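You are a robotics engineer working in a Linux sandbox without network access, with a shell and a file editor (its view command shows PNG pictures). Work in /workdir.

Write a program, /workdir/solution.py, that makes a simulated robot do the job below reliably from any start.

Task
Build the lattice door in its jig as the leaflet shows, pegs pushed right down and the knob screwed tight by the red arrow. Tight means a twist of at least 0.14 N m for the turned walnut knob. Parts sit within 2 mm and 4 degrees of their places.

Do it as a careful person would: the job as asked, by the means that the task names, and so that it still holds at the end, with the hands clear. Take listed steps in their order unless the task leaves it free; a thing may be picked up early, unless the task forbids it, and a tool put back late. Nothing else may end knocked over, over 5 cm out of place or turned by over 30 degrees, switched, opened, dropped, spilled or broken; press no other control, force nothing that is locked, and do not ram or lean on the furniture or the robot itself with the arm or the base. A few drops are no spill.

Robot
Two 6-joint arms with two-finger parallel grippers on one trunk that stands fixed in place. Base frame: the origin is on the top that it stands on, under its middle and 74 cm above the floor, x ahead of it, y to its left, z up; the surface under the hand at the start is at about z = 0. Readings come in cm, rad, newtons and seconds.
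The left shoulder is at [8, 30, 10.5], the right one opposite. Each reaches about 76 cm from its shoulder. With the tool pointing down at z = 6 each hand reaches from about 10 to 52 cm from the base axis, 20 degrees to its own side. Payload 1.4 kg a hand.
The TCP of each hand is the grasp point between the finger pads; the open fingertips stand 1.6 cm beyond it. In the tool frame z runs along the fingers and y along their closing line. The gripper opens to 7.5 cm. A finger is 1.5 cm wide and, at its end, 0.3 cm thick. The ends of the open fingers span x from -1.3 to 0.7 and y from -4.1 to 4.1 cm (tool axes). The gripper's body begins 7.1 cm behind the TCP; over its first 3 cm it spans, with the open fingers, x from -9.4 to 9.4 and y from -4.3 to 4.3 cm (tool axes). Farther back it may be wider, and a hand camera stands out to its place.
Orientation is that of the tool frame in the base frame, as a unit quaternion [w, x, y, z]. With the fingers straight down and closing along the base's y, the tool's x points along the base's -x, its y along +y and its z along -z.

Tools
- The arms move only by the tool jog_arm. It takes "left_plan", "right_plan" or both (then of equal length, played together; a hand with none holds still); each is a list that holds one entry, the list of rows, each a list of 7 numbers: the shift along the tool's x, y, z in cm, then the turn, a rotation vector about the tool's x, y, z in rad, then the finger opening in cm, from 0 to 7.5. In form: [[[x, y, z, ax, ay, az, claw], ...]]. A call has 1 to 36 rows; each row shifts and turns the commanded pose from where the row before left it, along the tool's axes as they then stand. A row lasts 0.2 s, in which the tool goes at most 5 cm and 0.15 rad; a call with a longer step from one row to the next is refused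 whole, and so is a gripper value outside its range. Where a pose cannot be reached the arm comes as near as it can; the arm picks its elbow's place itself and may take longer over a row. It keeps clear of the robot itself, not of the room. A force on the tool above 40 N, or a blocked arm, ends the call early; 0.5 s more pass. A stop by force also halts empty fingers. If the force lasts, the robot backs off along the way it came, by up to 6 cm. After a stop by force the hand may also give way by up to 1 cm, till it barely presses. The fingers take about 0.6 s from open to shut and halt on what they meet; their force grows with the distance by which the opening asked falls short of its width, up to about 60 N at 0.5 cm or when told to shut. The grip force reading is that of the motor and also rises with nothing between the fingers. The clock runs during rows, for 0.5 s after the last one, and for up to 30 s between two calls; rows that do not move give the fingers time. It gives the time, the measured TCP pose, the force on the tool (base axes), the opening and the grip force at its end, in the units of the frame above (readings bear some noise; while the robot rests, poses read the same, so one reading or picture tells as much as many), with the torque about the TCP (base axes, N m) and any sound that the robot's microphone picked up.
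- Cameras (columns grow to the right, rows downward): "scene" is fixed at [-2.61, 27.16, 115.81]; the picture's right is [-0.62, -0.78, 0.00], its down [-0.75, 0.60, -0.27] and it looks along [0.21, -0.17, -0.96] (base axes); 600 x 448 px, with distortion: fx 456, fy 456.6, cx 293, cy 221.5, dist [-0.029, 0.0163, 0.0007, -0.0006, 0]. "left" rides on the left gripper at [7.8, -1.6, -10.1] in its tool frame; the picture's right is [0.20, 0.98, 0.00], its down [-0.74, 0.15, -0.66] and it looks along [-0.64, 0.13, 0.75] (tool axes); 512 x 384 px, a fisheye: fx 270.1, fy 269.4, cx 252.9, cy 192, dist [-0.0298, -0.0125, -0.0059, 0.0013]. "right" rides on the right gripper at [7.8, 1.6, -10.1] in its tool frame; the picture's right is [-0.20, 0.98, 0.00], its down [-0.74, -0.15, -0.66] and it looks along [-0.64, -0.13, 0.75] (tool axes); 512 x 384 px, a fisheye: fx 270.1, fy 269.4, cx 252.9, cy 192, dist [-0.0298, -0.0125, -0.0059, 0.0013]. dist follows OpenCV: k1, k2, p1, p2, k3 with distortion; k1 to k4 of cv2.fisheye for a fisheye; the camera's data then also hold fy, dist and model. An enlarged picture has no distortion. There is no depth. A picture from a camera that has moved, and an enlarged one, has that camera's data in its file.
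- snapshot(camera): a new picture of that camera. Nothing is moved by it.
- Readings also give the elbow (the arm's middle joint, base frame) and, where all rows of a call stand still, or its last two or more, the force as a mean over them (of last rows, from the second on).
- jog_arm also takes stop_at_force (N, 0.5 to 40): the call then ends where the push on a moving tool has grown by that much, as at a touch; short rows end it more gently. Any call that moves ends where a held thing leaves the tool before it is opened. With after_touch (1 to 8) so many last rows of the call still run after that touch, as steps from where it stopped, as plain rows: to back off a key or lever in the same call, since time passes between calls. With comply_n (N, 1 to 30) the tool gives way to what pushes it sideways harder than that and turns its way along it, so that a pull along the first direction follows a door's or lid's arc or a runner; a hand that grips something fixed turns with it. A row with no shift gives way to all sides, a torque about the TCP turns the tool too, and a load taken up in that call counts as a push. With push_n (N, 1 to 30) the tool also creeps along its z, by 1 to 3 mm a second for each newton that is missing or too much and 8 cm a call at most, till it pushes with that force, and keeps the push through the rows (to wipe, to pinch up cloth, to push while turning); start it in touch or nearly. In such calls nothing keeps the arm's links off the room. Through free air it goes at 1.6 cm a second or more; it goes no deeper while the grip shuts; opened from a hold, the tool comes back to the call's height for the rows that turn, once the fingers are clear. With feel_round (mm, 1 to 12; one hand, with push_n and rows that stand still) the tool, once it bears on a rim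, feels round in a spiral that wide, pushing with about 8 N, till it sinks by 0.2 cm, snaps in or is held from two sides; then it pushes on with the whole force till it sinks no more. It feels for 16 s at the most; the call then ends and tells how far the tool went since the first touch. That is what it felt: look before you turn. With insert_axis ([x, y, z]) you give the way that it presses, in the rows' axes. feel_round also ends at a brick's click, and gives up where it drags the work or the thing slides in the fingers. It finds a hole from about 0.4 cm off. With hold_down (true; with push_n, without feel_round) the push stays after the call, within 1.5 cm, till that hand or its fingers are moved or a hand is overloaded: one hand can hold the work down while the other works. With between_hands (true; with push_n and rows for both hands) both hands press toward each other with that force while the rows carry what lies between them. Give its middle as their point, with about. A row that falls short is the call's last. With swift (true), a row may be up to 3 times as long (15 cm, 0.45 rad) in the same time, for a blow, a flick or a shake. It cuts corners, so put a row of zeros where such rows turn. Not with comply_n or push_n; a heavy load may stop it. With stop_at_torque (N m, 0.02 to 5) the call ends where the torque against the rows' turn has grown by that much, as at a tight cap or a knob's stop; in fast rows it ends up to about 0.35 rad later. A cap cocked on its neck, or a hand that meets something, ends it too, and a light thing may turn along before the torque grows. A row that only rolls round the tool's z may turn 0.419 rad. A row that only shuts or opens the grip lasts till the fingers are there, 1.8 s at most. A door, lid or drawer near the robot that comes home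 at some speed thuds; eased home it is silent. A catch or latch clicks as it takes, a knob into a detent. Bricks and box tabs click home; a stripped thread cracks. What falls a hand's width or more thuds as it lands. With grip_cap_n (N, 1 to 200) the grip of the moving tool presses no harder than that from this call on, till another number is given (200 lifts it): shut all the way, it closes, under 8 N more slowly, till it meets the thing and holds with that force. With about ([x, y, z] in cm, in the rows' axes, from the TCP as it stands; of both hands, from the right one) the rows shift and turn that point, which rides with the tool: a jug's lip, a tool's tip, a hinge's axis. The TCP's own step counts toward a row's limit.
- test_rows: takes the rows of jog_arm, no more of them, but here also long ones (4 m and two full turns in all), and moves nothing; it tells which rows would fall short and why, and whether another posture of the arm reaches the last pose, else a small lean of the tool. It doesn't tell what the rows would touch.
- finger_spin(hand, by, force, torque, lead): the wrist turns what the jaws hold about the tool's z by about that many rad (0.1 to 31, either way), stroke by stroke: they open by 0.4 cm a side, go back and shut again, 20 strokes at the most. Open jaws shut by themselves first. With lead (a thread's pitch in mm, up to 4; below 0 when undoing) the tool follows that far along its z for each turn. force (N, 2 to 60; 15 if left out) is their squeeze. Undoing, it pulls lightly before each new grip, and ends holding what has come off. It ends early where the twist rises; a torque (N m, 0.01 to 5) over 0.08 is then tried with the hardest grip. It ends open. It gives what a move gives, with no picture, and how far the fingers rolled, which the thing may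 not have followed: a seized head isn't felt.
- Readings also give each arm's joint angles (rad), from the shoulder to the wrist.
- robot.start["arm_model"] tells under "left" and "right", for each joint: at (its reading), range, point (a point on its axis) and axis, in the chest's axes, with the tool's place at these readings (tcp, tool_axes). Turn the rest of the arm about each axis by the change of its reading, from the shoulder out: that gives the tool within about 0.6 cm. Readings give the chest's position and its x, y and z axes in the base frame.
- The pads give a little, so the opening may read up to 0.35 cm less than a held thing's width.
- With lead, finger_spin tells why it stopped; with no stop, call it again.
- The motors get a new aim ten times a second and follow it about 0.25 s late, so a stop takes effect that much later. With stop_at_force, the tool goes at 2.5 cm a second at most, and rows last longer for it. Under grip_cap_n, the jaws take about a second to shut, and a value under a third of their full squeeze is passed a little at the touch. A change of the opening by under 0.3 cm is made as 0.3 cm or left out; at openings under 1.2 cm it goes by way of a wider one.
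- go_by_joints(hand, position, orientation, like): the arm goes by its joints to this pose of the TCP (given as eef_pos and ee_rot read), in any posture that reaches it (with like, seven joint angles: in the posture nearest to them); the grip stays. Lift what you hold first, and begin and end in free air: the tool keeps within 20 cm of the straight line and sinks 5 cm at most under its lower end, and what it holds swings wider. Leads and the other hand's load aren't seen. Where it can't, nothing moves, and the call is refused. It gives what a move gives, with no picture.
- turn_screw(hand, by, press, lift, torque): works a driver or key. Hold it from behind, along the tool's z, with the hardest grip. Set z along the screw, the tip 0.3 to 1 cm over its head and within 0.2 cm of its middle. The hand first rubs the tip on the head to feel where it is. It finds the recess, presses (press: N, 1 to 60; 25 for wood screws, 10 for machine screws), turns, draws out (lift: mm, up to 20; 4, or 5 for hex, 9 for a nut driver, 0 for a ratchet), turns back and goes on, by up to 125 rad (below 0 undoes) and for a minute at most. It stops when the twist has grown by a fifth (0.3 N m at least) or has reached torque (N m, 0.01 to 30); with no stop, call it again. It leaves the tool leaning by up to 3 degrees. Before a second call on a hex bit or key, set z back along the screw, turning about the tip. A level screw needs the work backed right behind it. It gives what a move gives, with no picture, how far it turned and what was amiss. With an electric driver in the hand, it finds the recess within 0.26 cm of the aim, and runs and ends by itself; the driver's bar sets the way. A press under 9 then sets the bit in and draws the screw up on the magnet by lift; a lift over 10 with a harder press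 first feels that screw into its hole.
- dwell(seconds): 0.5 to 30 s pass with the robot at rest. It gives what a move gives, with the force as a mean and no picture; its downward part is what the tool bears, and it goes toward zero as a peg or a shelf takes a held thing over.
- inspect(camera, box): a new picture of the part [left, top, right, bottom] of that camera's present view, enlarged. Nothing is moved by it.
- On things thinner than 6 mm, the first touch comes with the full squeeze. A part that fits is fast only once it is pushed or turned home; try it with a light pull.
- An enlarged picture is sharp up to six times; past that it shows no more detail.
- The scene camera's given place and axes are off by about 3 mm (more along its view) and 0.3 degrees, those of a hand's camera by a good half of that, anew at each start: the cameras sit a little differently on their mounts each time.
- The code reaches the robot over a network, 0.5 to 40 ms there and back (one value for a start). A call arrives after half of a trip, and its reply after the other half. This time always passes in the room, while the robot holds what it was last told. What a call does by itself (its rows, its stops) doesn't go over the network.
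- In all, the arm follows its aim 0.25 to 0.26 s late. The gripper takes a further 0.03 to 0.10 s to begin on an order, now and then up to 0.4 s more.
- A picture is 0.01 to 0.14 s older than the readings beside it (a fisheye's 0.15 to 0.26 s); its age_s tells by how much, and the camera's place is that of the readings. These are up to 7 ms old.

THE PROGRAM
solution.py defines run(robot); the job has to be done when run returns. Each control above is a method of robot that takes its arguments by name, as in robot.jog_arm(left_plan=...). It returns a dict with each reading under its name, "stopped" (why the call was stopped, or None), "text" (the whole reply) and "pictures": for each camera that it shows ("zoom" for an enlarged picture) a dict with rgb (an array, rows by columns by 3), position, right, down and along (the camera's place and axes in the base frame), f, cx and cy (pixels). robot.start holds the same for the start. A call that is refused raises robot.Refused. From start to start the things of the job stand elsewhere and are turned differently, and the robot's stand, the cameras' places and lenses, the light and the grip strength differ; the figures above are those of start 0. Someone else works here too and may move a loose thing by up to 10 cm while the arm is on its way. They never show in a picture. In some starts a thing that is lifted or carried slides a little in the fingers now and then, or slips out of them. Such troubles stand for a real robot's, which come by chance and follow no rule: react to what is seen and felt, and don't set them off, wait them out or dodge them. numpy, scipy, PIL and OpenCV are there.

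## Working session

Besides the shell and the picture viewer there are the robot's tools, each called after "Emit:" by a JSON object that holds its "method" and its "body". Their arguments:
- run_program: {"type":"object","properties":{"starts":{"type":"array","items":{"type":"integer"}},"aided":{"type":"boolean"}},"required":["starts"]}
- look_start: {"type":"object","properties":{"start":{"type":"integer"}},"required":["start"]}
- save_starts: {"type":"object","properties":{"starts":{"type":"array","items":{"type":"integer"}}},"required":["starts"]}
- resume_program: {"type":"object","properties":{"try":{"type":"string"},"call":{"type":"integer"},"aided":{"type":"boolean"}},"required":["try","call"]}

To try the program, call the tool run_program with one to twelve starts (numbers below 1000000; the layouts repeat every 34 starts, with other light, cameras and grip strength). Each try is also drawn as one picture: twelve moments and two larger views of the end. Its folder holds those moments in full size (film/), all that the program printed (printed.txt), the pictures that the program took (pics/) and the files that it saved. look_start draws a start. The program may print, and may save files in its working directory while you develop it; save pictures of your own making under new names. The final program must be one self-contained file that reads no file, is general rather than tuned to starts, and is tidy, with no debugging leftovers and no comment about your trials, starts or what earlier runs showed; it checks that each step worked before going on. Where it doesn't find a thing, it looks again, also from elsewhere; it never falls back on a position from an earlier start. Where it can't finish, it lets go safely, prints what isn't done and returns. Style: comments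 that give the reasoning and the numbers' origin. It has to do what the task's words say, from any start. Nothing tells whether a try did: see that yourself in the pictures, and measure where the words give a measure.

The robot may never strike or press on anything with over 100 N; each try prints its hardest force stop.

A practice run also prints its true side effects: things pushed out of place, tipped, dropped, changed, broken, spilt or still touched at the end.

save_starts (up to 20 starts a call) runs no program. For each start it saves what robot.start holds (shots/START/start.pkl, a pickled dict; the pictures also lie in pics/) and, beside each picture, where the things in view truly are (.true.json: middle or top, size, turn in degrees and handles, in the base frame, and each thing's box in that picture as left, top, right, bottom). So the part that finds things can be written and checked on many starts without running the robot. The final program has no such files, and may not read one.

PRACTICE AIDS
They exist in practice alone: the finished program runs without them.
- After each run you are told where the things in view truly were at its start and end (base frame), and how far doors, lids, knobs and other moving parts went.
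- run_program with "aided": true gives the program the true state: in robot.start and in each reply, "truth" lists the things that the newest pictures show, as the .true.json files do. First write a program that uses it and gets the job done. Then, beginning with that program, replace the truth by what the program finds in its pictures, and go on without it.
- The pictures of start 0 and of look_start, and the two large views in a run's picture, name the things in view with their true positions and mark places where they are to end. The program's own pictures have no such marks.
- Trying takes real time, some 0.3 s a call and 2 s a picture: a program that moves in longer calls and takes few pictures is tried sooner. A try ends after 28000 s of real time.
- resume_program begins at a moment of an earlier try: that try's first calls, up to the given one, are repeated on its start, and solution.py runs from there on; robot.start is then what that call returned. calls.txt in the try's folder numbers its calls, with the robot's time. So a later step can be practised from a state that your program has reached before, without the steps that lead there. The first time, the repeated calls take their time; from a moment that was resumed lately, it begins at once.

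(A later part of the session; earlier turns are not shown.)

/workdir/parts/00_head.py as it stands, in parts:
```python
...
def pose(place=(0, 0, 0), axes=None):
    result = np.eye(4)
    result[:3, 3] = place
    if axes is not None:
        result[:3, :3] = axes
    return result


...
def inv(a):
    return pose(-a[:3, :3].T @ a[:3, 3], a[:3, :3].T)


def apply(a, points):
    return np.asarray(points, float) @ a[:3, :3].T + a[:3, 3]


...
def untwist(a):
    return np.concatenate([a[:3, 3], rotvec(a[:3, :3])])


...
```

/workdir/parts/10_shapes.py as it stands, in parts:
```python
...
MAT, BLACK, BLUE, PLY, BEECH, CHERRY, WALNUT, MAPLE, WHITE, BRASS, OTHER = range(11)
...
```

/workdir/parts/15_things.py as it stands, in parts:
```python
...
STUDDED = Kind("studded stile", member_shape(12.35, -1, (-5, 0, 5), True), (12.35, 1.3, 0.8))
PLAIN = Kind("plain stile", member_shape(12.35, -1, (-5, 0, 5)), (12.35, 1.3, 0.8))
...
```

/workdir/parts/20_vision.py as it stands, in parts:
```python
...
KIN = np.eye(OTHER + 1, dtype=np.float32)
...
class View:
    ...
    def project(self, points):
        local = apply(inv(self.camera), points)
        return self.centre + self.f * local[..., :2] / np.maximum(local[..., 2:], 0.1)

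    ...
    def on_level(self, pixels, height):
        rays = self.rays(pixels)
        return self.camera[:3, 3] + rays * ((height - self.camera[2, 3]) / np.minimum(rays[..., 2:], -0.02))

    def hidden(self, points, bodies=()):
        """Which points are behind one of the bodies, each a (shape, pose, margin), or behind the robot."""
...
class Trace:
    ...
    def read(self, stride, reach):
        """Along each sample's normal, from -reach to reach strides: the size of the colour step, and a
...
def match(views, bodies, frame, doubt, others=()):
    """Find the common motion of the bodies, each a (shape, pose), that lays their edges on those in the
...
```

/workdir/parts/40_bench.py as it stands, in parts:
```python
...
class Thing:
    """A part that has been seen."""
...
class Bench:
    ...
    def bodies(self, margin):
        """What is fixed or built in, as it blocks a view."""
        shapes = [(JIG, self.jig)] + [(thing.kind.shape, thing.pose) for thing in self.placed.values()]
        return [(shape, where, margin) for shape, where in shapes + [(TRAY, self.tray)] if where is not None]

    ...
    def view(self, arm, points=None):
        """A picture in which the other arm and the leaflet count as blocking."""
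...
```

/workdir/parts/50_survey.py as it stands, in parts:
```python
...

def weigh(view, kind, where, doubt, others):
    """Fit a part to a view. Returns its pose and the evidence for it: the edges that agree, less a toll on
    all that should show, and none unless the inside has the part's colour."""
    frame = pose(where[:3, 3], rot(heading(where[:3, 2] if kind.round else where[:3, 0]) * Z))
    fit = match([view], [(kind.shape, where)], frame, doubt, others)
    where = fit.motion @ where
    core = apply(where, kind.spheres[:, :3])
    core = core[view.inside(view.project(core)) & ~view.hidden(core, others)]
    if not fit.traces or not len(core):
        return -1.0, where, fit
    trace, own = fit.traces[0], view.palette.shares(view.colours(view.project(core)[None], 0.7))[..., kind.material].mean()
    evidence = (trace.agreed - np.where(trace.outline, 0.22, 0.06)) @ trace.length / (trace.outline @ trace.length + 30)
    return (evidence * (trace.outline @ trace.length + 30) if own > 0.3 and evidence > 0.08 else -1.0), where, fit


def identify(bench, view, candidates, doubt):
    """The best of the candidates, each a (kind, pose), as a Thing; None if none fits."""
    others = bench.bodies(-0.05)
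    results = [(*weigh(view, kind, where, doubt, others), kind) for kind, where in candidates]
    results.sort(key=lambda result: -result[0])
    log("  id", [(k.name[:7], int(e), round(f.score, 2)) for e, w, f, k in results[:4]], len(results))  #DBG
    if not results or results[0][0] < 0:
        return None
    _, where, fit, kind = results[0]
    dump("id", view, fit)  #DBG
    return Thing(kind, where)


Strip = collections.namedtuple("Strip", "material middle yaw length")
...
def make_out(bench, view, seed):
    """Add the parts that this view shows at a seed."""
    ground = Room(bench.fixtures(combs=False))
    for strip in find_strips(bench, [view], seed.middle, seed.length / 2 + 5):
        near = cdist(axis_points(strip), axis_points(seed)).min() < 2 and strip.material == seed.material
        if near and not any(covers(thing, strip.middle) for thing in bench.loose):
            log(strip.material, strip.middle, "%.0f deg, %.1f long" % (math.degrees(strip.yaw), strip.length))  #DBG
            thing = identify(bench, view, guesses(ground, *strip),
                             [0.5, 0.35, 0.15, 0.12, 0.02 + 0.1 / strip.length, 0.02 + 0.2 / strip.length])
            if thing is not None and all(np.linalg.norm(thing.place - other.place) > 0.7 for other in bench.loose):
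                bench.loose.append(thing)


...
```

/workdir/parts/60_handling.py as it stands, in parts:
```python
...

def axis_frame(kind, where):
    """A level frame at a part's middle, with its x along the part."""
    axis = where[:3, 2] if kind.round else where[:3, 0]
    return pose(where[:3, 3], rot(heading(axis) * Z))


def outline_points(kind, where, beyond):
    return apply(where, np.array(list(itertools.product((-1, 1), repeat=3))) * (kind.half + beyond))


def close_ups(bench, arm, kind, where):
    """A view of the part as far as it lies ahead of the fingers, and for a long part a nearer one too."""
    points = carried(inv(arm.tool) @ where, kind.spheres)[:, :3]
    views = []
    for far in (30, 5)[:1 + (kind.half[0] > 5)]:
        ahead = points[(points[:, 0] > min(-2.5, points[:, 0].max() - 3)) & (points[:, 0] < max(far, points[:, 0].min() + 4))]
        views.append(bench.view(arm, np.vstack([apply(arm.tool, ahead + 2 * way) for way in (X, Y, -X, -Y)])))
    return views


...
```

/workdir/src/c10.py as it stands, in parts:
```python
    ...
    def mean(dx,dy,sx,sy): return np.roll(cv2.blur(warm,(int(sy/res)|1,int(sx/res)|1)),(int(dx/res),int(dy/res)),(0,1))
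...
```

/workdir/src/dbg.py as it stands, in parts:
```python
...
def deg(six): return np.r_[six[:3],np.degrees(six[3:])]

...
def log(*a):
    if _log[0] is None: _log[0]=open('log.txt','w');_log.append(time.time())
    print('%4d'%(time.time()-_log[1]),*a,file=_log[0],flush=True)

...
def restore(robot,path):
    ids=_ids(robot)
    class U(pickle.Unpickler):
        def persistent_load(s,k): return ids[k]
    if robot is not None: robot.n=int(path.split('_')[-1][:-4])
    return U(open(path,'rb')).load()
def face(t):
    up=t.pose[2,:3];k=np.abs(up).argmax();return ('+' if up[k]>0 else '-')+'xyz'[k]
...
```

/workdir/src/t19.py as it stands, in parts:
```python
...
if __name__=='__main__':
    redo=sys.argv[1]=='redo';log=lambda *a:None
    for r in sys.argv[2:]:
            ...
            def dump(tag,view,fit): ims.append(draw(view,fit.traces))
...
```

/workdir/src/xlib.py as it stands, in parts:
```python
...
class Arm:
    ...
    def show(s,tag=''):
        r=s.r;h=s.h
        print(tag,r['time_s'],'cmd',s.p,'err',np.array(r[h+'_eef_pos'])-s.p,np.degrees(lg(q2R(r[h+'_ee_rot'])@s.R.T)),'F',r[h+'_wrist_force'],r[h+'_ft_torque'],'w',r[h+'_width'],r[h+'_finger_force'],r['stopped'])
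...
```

```bash
cd /workdir; python3 - <<'E'
p='parts/50_survey.py';s=open(p).read()
a=s.index('def weigh(');b=s.index('def identify(')
s=s[:a]+'''def filling(view, shape, where, others):
    """The pixels that a shape covers, one in four of them, with the material that it shows at each."""
    labels = np.full(view.rgb.shape[:2], OTHER, np.uint8)
    depth = np.zeros(labels.shape, np.float32)
    for block in shape.blocks:
        corners = apply(where, block.corners)
        hull = cv2.convexHull(np.round(8 * view.project(corners)).astype(np.int32))
        cv2.fillConvexPoly(labels, hull, block.material, shift=3)
    rows, columns = 2 * np.argwhere(labels[::2, ::2] != OTHER).T
    pixels = np.column_stack([columns, rows])
    seen = ~view.hidden(view.on_level(pixels, where[2, 3] + 0.2), others)
    return view.rgb[rows[seen], columns[seen]], labels[rows[seen], columns[seen]]


def weigh(view, kind, where, doubt, others):
    """Fit a part to a view. Returns the evidence for it and its pose. The evidence, in pixels along the part,
    is that of the edges that agree and of the inside that has the right colour, less what fails to show."""
    fit = match([view], [(kind.shape, where)], axis_frame(kind, where), doubt, others)
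    where = fit.motion @ where
    colours, labels = filling(view, kind.shape, where, others)
    if not fit.traces or len(labels) < 8:
        return -1.0, where, fit
    trace, own = fit.traces[0], np.sum(view.palette.shares(colours) * KIN[labels], axis=1)
    outline = trace.outline @ trace.length
    edges = (trace.agreed - np.where(trace.outline, 0.22, 0.06)) @ trace.length
    fit.own = own.mean(), edges / (outline + 30)  #DBG
    if own.mean() < 0.45 or edges < 0.08 * (outline + 30):
        return -1.0, where, fit
    return edges + (own.mean() - 0.7) * 2 * outline, where, fit


def has_stud(view, stile):
    """Whether brass shows where the stud of an upright stile would stand."""
    points = np.array([(x, y, z) for x in (-0.15, 0, 0.15) for y in (-0.15, 0, 0.15) for z in (1.0, 1.2, 1.4, 1.6)])
    shares = view.palette.shares(view.colours(view.project(apply(stile, points))[None]))[0]
    log("  stud", shares.mean(axis=0))  #DBG
    return shares[:, CHERRY].mean() < 0.45


'''+s[b:]
s=s.replace('''    dump("id", view, fit)  #DBG
''','''    dump("id", view, fit)  #DBG
    if kind in (STUDDED, PLAIN) and where[2, 2] > 0.9:
        kind = STUDDED if has_stud(view, where) else PLAIN
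''')
s=s.replace("(k.name[:7], int(e), round(f.score, 2))","(k.name[:5], face(Thing(k, w)), int(e), np.round(getattr(f, 'own', 0), 2).tolist())")
s=s.replace("    depth = np.zeros(labels.shape, np.float32)\n","")
h=open('parts/60_handling.py').read()
a=h.index('def axis_frame(');b=h.index('def outline_points');c=h.index('def close_ups')
s=s.replace('def filling(',h[a:b]+'def filling(')
open('parts/60_handling.py','w').write(h[:a]+h[c:])
open(p,'w').write(s)
E
sed -i 's/log=lambda \*a:None/LOG=open("tmp\/id.log","w");log=lambda *a:print(*a,file=LOG)/' src/t19.py
time python3 src/t19.py redo runs/018*; grep 'stud \[' tmp/id.log
```

```text
0 [1, 1, 2, 5, 0, 4, 4, 1] rms [0.291 0.647 0.197] 
     long bar[49.7, 3.9, 0.6] tilt0 as long bar+z e[0.5 0.2 0. ]
     short bar[33.5, -8.5, 1.5] tilt0 as long bar-z e[-0.1  0.1  0. ]
     short bar[14.1, -26.5, 0.6] tilt0 as long bar-z e[ 0.9 -2.5 -0. ]
     short bar[33.5, -14.5, 1.5] tilt0 as long bar+z e[-0.2  0.1  0. ]
     brace[46.6, -17.0, 0.2] tilt90 as brace+y e[ 0.2 -0.1 -0.5]
     +knob+z[ 24.3 -25.7   1.8]
     +peg+z[ 39.9 -20.8   2.1]
1 [1, 1, 2, 2, 3, 4, 4, 0] rms [0.24  0.176 0.351] 
     long bar[58.0, -19.5, 0.6] tilt0 as long bar+z e[-0.1  0.1 -0.5]
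     peg[33.1, -26.9, 2.3] tilt0 as peg-x e[ 0.9 -0.2 -1.2]
     +peg+z[ 51.6 -27.5   1.2]
15 [1, 1, 2, 3, 3, 4, 3, 1] rms [0.736 0.24  0.262] 
     short bar[33.0, -14.5, 1.5] tilt0 as short bar-y e[ 0.9 -0.5  0.4]
     short bar[37.7, 5.0, 1.2] tilt26 as short bar-z e[ 2.7  0.2 -0.1]
     short bar[48.1, -29.0, 1.1] tilt7 as short bar+z e[-0.1 -0.1 -0.5]
     brace[45.6, -10.6, 0.8] tilt102 as brace+y e[ 0.2  0.1 -0.5]
     brace[36.9, -32.8, 0.6] tilt0 as brace+z e[-0.1 -0.3 -0.5]
     +knob+z[ 10.4 -12.    1.2]
     +long-y[22.2 27.8  0.3]
22 [1, 1, 2, 1, 4, 4, 4, 1] rms [0.667 0.167 0.303] 
     long bar[41.9, 5.3, 0.3] tilt90 as short bar+y e[ 2.6  0.  -0.1]
     short bar[52.1, -18.1, 0.6] tilt0 as short bar+z e[-0.1 -0.3 -0.7]
     brace[40.2, -30.5, 0.6] tilt0 as brace+z e[ 0.  -0.2 -0.5]
     brace[57.5, -4.4, 0.6] tilt0 as brace+z e[-0.   0.1 -0.5]
     +brac+z[12.6 -0.5  0.7]
     +knob+z[  7.6 -18.    1.3]
3 [1, 1, 2, 2, 3, 4, 3, 1] rms [0.137 0.309 0.223] 
     rail[26.0, 47.8, 0.8] tilt0 as rail+z e[-0.2  0.5  0.1]
     short bar[60.1, -15.3, 0.6] tilt0 as short bar+z e[ 0.1 -0.2 -0.5]
     brace[56.5, -21.7, 0.6] tilt0 as brace+z e[ 0.1 -0.5 -0.5]
     MISS peg[39.1, -31.5, 2.3]
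     +peg+z[ 31.1 -40.6   1.3]
     +knob+z[ 1.7 -9.8  1.4]
8 [1, 1, 2, 2, 4, 4, 4, 1] rms [0.589 0.263 0.287] 
     long bar[33.5, -10.5, 1.5] tilt0 as short bar-z e[-2.2  0.1 -0.1]
     brace[53.8, -28.0, 0.6] tilt0 as brace+z e[-0.  -0.3 -0.6]
     peg[35.8, -31.5, 2.3] tilt0 as peg+z e[-0.  -0.6  0.8]
     +knob+z[ 16.1 -34.3   1.2]
     +peg+z[ 43.1 -26.9   2.2]
     +long+y[22.4  6.9  0.2]
  stud [0.    0.    0.    0.01  0.038 0.064 0.069 0.002 0.    0.782 0.034]
  stud [0.    0.    0.    0.    0.    0.994 0.    0.    0.    0.003 0.002]
  stud [0.    0.    0.    0.    0.004 0.095 0.056 0.    0.    0.765 0.081]
  stud [0.    0.    0.    0.    0.002 0.938 0.054 0.    0.    0.003 0.003]
  stud [0.    0.    0.    0.    0.006 0.083 0.018 0.    0.    0.829 0.063]
  stud [0.    0.012 0.    0.001 0.001 0.904 0.065 0.006 0.    0.004 0.007]
  stud [0.    0.    0.    0.    0.008 0.062 0.049 0.    0.    0.825 0.057]
  stud [0.    0.    0.    0.    0.002 0.91  0.081 0.    0.    0.003 0.003]
  stud [0.    0.    0.    0.    0.    0.001 0.    0.    0.    0.914 0.085]
  stud [0.    0.    0.    0.    0.001 0.957 0.031 0.    0.    0.005 0.005]
  stud [0.    0.    0.    0.    0.005 0.039 0.047 0.    0.    0.872 0.036]
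  stud [0.    0.    0.    0.    0.001 0.989 0.003 0.    0.    0.004 0.003]
real	1m22.320s
user	1m51.427s
sys	0m1.341s
```

View /workdir/tmp/id0.png

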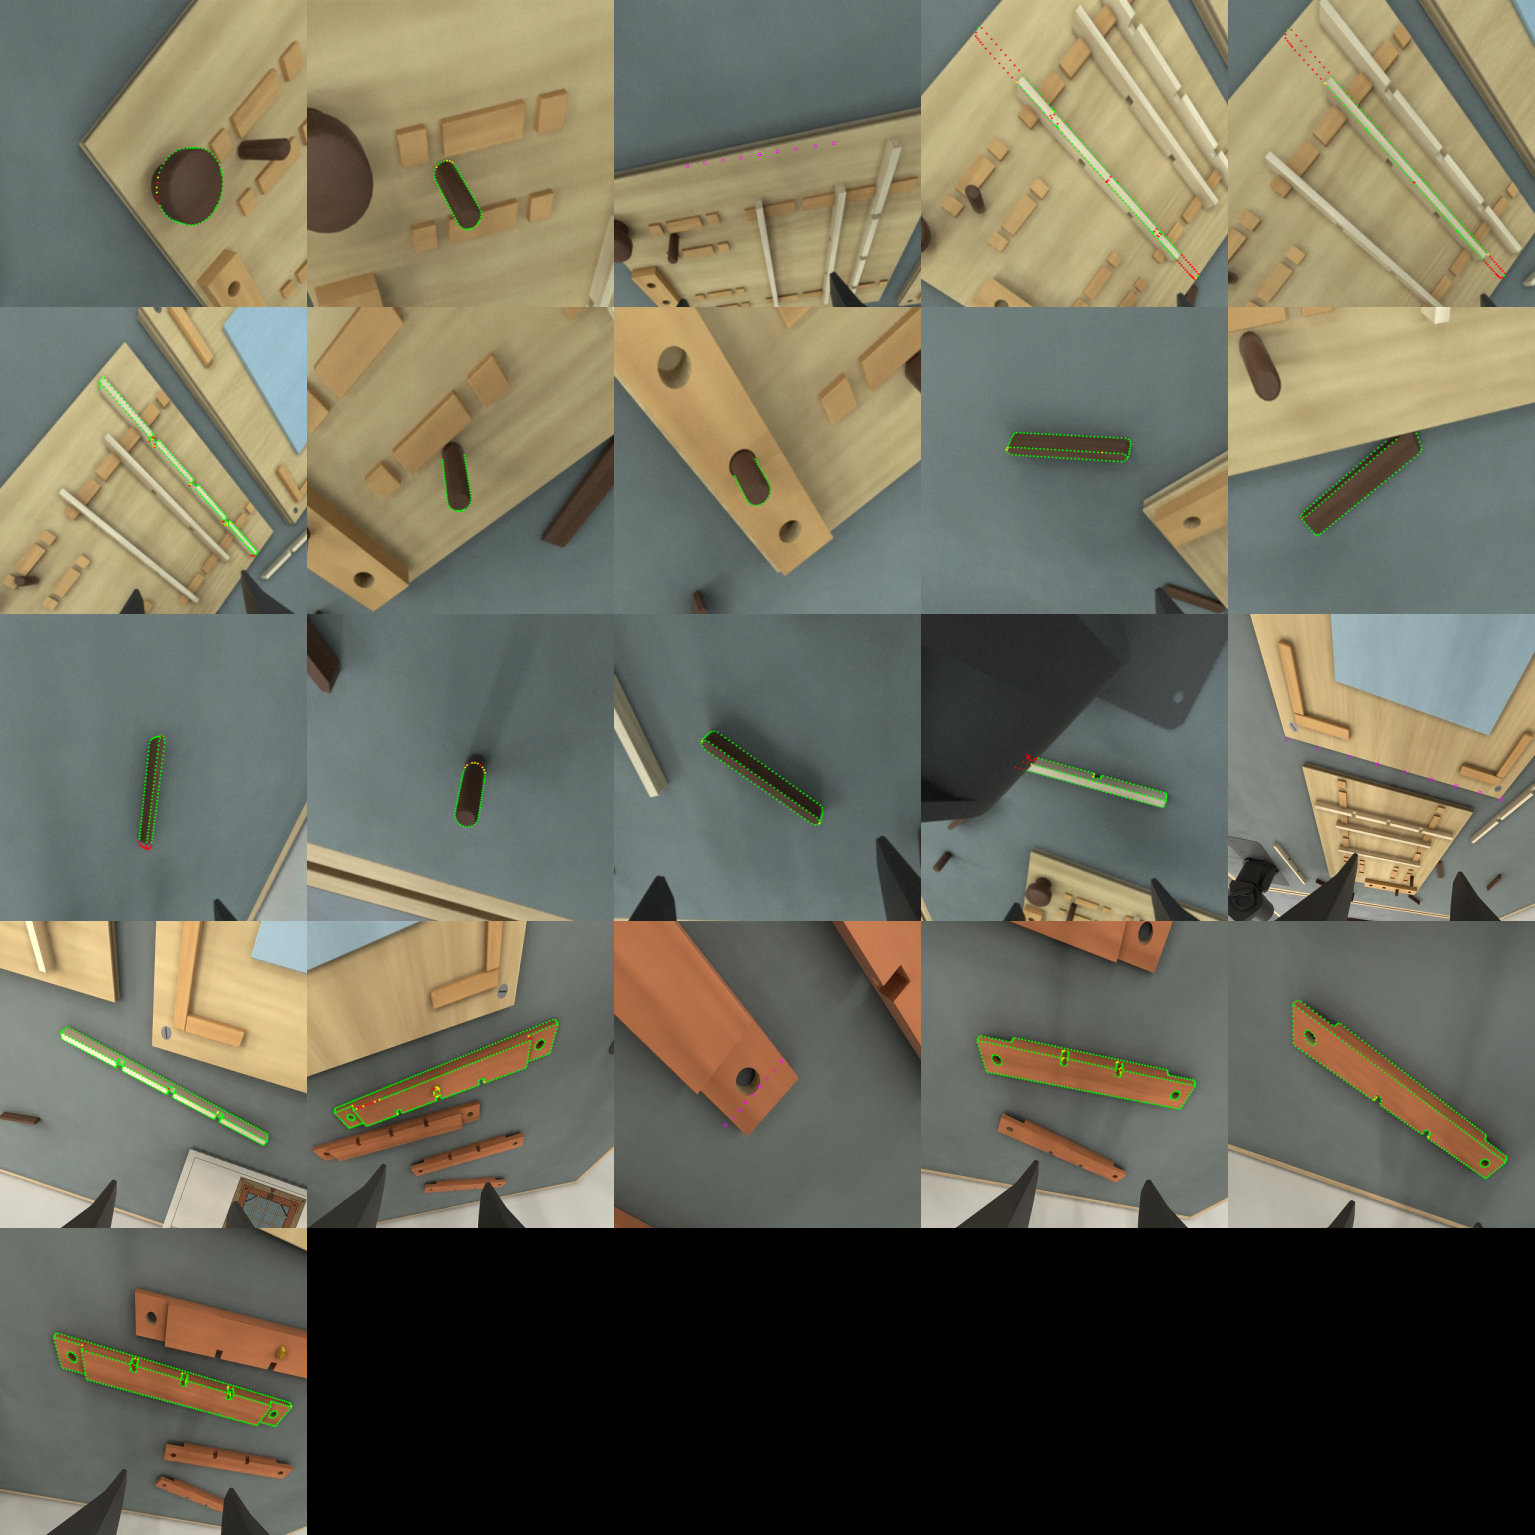

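```bash
cd /workdir; head -24 tmp/id.log | cut -c1-220
```

```text
6 [ 24.703 -25.343   1.5  ] 40 deg, 4.0 long
  id [('knob', '+z', 384, [0.94, 0.49]), ('knob', '-x', 256, [0.87, 0.2]), ('knob', '+x', 225, [0.84, 0.16]), ('brace', '+z', -1, [0.28, -0.13])] 11
6 [ 26.815 -21.516   1.5  ] 22 deg, 2.8 long
  id [('peg', '+z', 212, [0.82, 0.45]), ('peg', '-x', 78, [0.73, 0.16]), ('brace', '+z', -1, [0.2, -0.15]), ('brace', '+z', -1, [0.36, -0.05])] 12
7 [ 32.008 -14.221   1.5  ] 178 deg, 15.8 long
  id [('long ', '+z', 410, [0.74, 0.26]), ('short', '+z', 391, [0.69, 0.78]), ('short', '-z', 310, [0.67, 0.61]), ('long ', '-z', 255, [0.62, 0.55])] 16
7 [32.421 -8.169  1.5  ] 178 deg, 15.8 long
  id [('long ', '-z', 375, [0.72, 0.29]), ('long ', '+z', 354, [0.71, 0.28]), ('short', '+z', 336, [0.64, 0.76]), ('short', '-z', 289, [0.63, 0.69])] 16
7 [32.523 -5.285  1.5  ] 178 deg, 21.0 long
  id [('long ', '+z', 415, [0.7, 0.83]), ('long ', '-z', 364, [0.69, 0.76]), ('long ', '+y', 139, [0.64, 0.28]), ('long ', '-y', 116, [0.65, 0.25])] 4
6 [ 40.286 -21.048   1.5  ] 150 deg, 2.6 long
  id [('peg', '+z', 177, [0.82, 0.54]), ('peg', '-x', 19, [0.63, 0.19]), ('brace', '+z', -1, [0.4, -0.01]), ('brace', '+z', -1, [0.3, -0.07])] 12
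6 [ 37.304 -26.589   2.52 ] 172 deg, 1.9 long
  id [('peg', '+z', 91, [0.67, 0.52]), ('peg', '-x', -1, [0.44, 0.1]), ('knob', '+z', -1, [0.15, -0.17]), ('knob', '-x', -1, [0.14, -0.11])] 7
6 [ 43.569 -33.947   0.6  ] 136 deg, 6.3 long
  id [('brace', '+z', 511, [0.93, 0.6]), ('brace', '+y', 387, [0.92, 0.37])] 2
6 [ 44.846 -17.664   0.606] 115 deg, 6.0 long
  id [('brace', '+y', 645, [0.92, 0.81]), ('brace', '+z', 438, [0.91, 0.43])] 2
6 [ 58.332 -18.091   0.6  ] 97 deg, 5.9 long
  id [('brace', '+z', 409, [0.84, 0.67]), ('brace', '+y', 307, [0.85, 0.43])] 2
6 [ 25.578 -37.821   0.6  ] 93 deg, 2.8 long
  id [('peg', '+z', 221, [0.89, 0.43]), ('peg', '-x', 158, [0.85, 0.23]), ('brace', '+z', -1, [0.45, -0.01]), ('brace', '+z', -1, [0.36, -0.06])] 12
6 [ 18.495 -33.347   0.6  ] 136 deg, 6.3 long
  id [('brace', '+z', 679, [0.91, 0.83]), ('brace', '+y', 181, [0.73, 0.26])] 2
```

```bash
cd /workdir; python3 - <<'E'
p='parts/50_survey.py';s=open(p).read()
a=s.index('    trace, own = fit.traces[0], np.sum');b=s.index('def has_stud(')
s=s[:a]+'''    trace, own = fit.traces[0], np.sum(view.palette.shares(colours) * KIN[labels], axis=1).mean()
    outline = trace.outline * trace.length
    edges = (trace.agreed - np.where(trace.outline, 0.22, 0.06)) @ trace.length
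    fit.own = own, edges / (outline.sum() + 30)  #DBG
    if own < 0.45 or edges < 0.08 * (outline.sum() + 30):
        return -1.0, where, fit
    # Where a whole stretch of the part shows no outline on either side, the part is not there.
    stretch = ((apply(inv(where), trace.points)[:, 0] + 15) / 1.5).astype(int)
    lengths = np.bincount(stretch, outline)
    missing = lengths @ (np.bincount(stretch, outline * trace.agreed) < 0.15 * lengths)
    return edges - 2 * missing + (own - 0.7) * outline.sum(), where, fit


'''+s[b:]
s=s.replace("    others = bench.bodies(-0.05)\n    results","    others = bench.bodies(-0.25)\n    results")
s=s.replace('''    log("  stud", shares.mean(axis=0))  #DBG
    return shares[:, CHERRY].mean() < 0.45''','''    return shares[:, BRASS].mean() > shares[:, CHERRY].mean() / 2''')
s=s.replace("[0.5, 0.35, 0.15, 0.12,","[0.5, 0.35, 0.25, 0.1,")
open(p,'w').write(s)
E
python3 src/t19.py redo runs/018*;python3 - <<'E'
from PIL import Image
a=Image.open('/workdir/tmp/id15.png');print(a.size)
E
```

```text
0 [1, 1, 2, 2, 3, 4, 4, 1] rms [0.212 0.124 0.351] 
     long bar[33.5, -5.5, 1.5] tilt0 as long bar-z e[-0.1  0.2 -0.1]
     short bar[14.1, -26.5, 0.6] tilt0 as short bar+z e[ 0.5 -0.  -0.2]
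     brace[45.6, -33.4, 0.6] tilt0 as brace+z e[ 0.1 -0.1 -0.6]
     brace[60.0, -17.2, 0.6] tilt0 as brace+z e[ 0.   0.  -0.9]
     brace[46.6, -17.0, 0.2] tilt90 as brace+y e[ 0.1 -0.1 -0.5]
     +knob+z[ 24.3 -25.7   1.7]
     +peg+z[ 39.9 -20.8   2. ]
1 [1, 1, 2, 2, 3, 4, 4, 0] rms [0.257 0.177 0.408] 
     long bar[58.0, -19.5, 0.6] tilt0 as long bar+z e[-0.1  0.  -0.6]
     short bar[44.2, -15.2, 1.5] tilt0 as short bar+z e[ 0.1 -0.2 -0.5]
     peg[33.1, -26.9, 2.3] tilt0 as peg-x e[ 1.  -0.2 -1.3]
     +peg+z[ 51.7 -27.6   1.1]
15 [1, 1, 2, 3, 3, 4, 4, 1] rms [0.36  0.241 0.289] 
     short bar[33.0, -14.5, 1.5] tilt0 as short bar-y e[ 0.9 -0.3  0.4]
     short bar[37.7, 5.0, 1.2] tilt26 as short bar+z e[ 0.9 -0.2 -0.1]
     short bar[48.1, -29.0, 1.1] tilt7 as short bar+z e[-0.1 -0.1 -0.5]
     brace[45.6, -10.6, 0.8] tilt102 as brace+y e[ 0.2  0.1 -0.5]
     brace[36.9, -32.8, 0.6] tilt0 as brace+z e[-0.1 -0.2 -0.6]
     +knob+z[ 10.4 -12.    1.2]
     +peg+z[ 42.6 -20.8   2. ]
     +long+y[22.1 28.   0.4]
22 [1, 1, 2, 1, 4, 4, 4, 1] rms [0.66  0.16  0.367] 
     long bar[41.9, 5.3, 0.3] tilt90 as short bar+y e[ 2.6  0.  -0.1]
     short bar[62.7, -19.1, 0.6] tilt0 as short bar+z e[-0.  -0.1 -0.7]
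     short bar[52.1, -18.1, 0.6] tilt0 as short bar+z e[-0.1 -0.4 -0.7]
     brace[40.2, -30.5, 0.6] tilt0 as brace+z e[-0.  -0.1 -0.6]
     brace[57.5, -4.4, 0.6] tilt0 as brace+z e[ 0.   0.1 -0.7]
     +brac+z[12.6 -0.5  0.7]
     +knob-z[  7.6 -18.    2.4]
3 [1, 1, 2, 2, 3, 4, 4, 1] rms [0.138 0.324 0.234] 
     rail[26.0, 47.8, 0.8] tilt0 as rail+z e[-0.3  0.5  0.1]
     short bar[60.1, -15.3, 0.6] tilt0 as short bar+z e[ 0.1 -0.1 -0.5]
     brace[56.5, -21.7, 0.6] tilt0 as brace+z e[ 0.1 -0.5 -0.6]
     peg[39.1, -31.5, 2.3] tilt0 as peg+z e[-0.  -0.5 -0.2]
     +peg+z[ 31.1 -40.6   1.2]
     +knob-z[ 1.7 -9.8  2.5]
8 [1, 1, 2, 2, 4, 4, 4, 1] rms [0.572 0.263 0.265] 
     long bar[33.5, -10.5, 1.5] tilt0 as short bar-z e[-2.2  0.3 -0.1]
     brace[53.8, -28.0, 0.6] tilt0 as brace+z e[-0.  -0.3 -0.7]
     brace[56.3, -7.0, 0.6] tilt0 as brace+z e[ 0.2 -0.1 -0.5]
     +knob+z[ 16.1 -34.3   1.2]
     +peg+z[ 43.2 -27.    2.1]
     +long+y[22.3  6.9  0.1]
(1535, 1535)
```

View /workdir/tmp/id15.png

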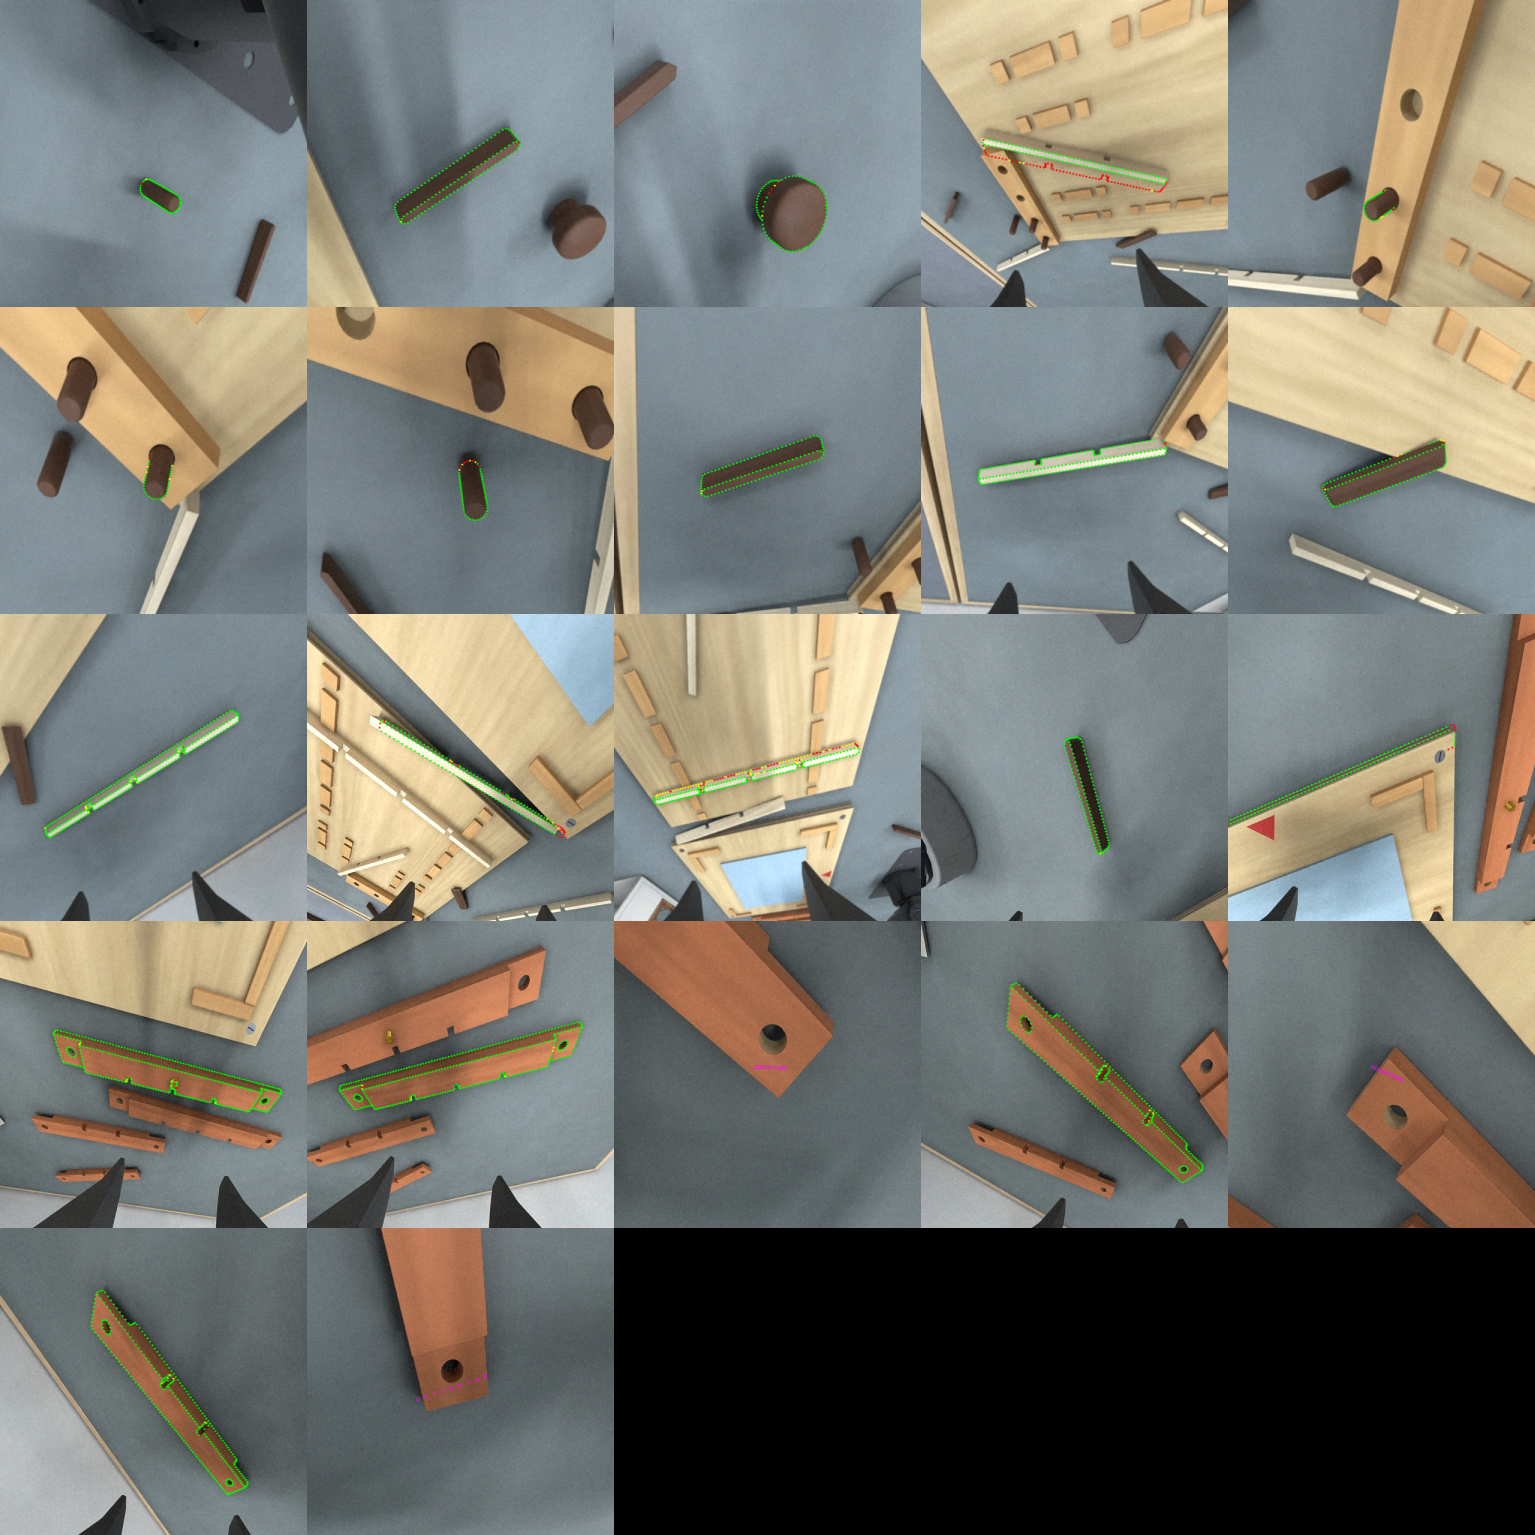

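```bash
cd /workdir; cat > src/t20.py <<'E'
exec(open('/workdir/src/dv.py').read())
for r in sys.argv[1:]:
    b=restore(None,sorted(glob.glob(r+'/cp_*'))[0])
    for a in b.arms:
        e=a.errors;print(r[-7:],a.name[0],'off',np.round(e[:6]*1e3),'sag',np.round(e[7:11]*1e3,1),'base',np.round(e[18:21],2),'fix',np.round(deg(e[21:27]),2),'mount',np.round(untwist(a.mount@inv(a.given_mount))[:3],2))
print(np.sqrt(np.diag(a.covariance)))
E
python3 src/t20.py runs/018*; grep cal runs/018_start22/log.txt
```

```text
_start0 r off [-44.  -5.  -5. -48. -39.  72.] sag [-3.7 -8.  -7.4 -7.3] base [-2.85  0.55 -0.06] fix [-0.12 -0.03 -0.06  0.   -0.14  0.03] mount [0.11 0.02 0.11]
_start0 l off [-30.  -6.   1.  59.   8. -32.] sag [-5.2 -4.1 -5.4 -6.9] base [ 2.11  1.15 -0.09] fix [-0.02  0.07 -0.03  0.05 -0.13 -0.02] mount [-0.13 -0.36  0.23]
_start1 r off [ 11.  -5.  -3. -10. -22.  34.] sag [-7.7 -5.3 -4.2 -4.4] base [ 0.95 -0.09 -0.04] fix [-0.15  0.04 -0.02 -0.09 -0.1   0.  ] mount [0.03 0.1  0.17]
_start1 l off [27. -8. -5. 18. 23. 24.] sag [-5.  -5.6 -9.9 -2.3] base [ 0.57  0.16 -0.16] fix [-0.11  0.12 -0.07 -0.01 -0.05 -0.02] mount [ 0.19 -0.12 -0.14]
start15 r off [ -5.   1.  -9.  11. -14. -94.] sag [-4.6 -5.  -6.2 -7.2] base [ 0.23  1.29 -0.2 ] fix [-0.21  0.01 -0.06 -0.07 -0.21 -0.03] mount [ 0.33 -0.15 -0.07]
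start15 l off [18. -2. -3. 30. 38. 12.] sag [-3.2 -6.4 -9.4 -4.6] base [ 0.97  1.04 -0.03] fix [-0.    0.01 -0.06  0.08  0.1   0.  ] mount [-0.06 -0.03  0.28]
start22 r off [-17.  -1.  -3.  78.  32. -54.] sag [-8.1 -6.9 -8.4 -3.6] base [-0.49  0.95 -0.34] fix [-0.07  0.03 -0.01 -0.09 -0.02 -0.02] mount [0.2  0.12 0.14]
start22 l off [-12.  -6.  -6. -47.   5. -14.] sag [-6.2 -3.6 -8.5 -1.8] base [-2.36  0.38  0.16] fix [-0.21  0.01 -0.01  0.08 -0.09 -0.01] mount [0.15 0.08 0.09]
_start3 r off [-59.  -8.  -5.  43.  -4.   2.] sag [-9.7 -4.9 -5.5 -3. ] base [-2.45  1.15 -0.15] fix [-0.09  0.05  0.06 -0.12 -0.05 -0.01] mount [-0.1  -0.01  0.  ]
_start3 l off [-41.  -3.   3.   5.   9. -44.] sag [ -2.7  -8.  -10.6   2.3] base [0.11 1.34 0.1 ] fix [-0.12 -0.07 -0.01  0.   -0.05  0.  ] mount [0.01 0.09 0.19]
_start8 r off [ 35.  -0.  -3. -23. -10.  43.] sag [-9.1 -4.9 -4.1 -5.2] base [ 1.31 -0.66  0.24] fix [-0.11  0.05  0.04 -0.18 -0.01  0.  ] mount [0.07 0.08 0.27]
_start8 l off [48. -7. -8. -4.  8. 46.] sag [-6.3 -2.7 -4.4 -1.4] base [-0.8  -0.59 -0.11] fix [-0.17  0.03 -0.02  0.17  0.14  0.01] mount [ 0.06 -0.11  0.12]
[0.004 0.005 0.008 0.007 0.002 0.005 0.005 0.004 0.005 0.004 0.004 0.005 0.001 0.001 0.001 0.001 0.001 0.001 0.087 0.097 0.194 0.041 0.047 0.085 0.002 0.002 0.003 0.09  0.09  0.09  0.004 0.004 0.004]
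   5 cal left 0.54 361 [-0.332 -0.054  0.025 -0.204 -0.119 -0.041]
   7 cal left 0.39 587 [-0.268  0.154  0.486  0.611 -0.536 -0.247]
   9 cal left 0.66 375 [-0.088  0.198  0.066 -0.227 -0.193 -0.268]
  11 cal left 0.63 546 [ 0.142  0.172 -0.033 -0.234  0.034  0.155]
  13 cal left 0.70 419 [-0.089 -0.052 -0.013 -0.04  -0.085  0.348]
  21 cal right 0.63 503 [ 0.333  0.141  0.96  -1.523 -0.086 -0.638]
  22 cal right 0.57 403 [-0.089 -0.031 -0.122 -0.009  0.47  -0.1  ]
  24 cal right 0.43 600 [-0.358 -0.131  0.062 -0.533 -0.157 -0.287]
  25 cal right 0.54 676 [ 0.337  0.07   0.135  0.053 -0.485  0.083]
  27 cal right 0.49 518 [-0.315 -0.176 -0.209 -0.034  0.179 -0.151]
```

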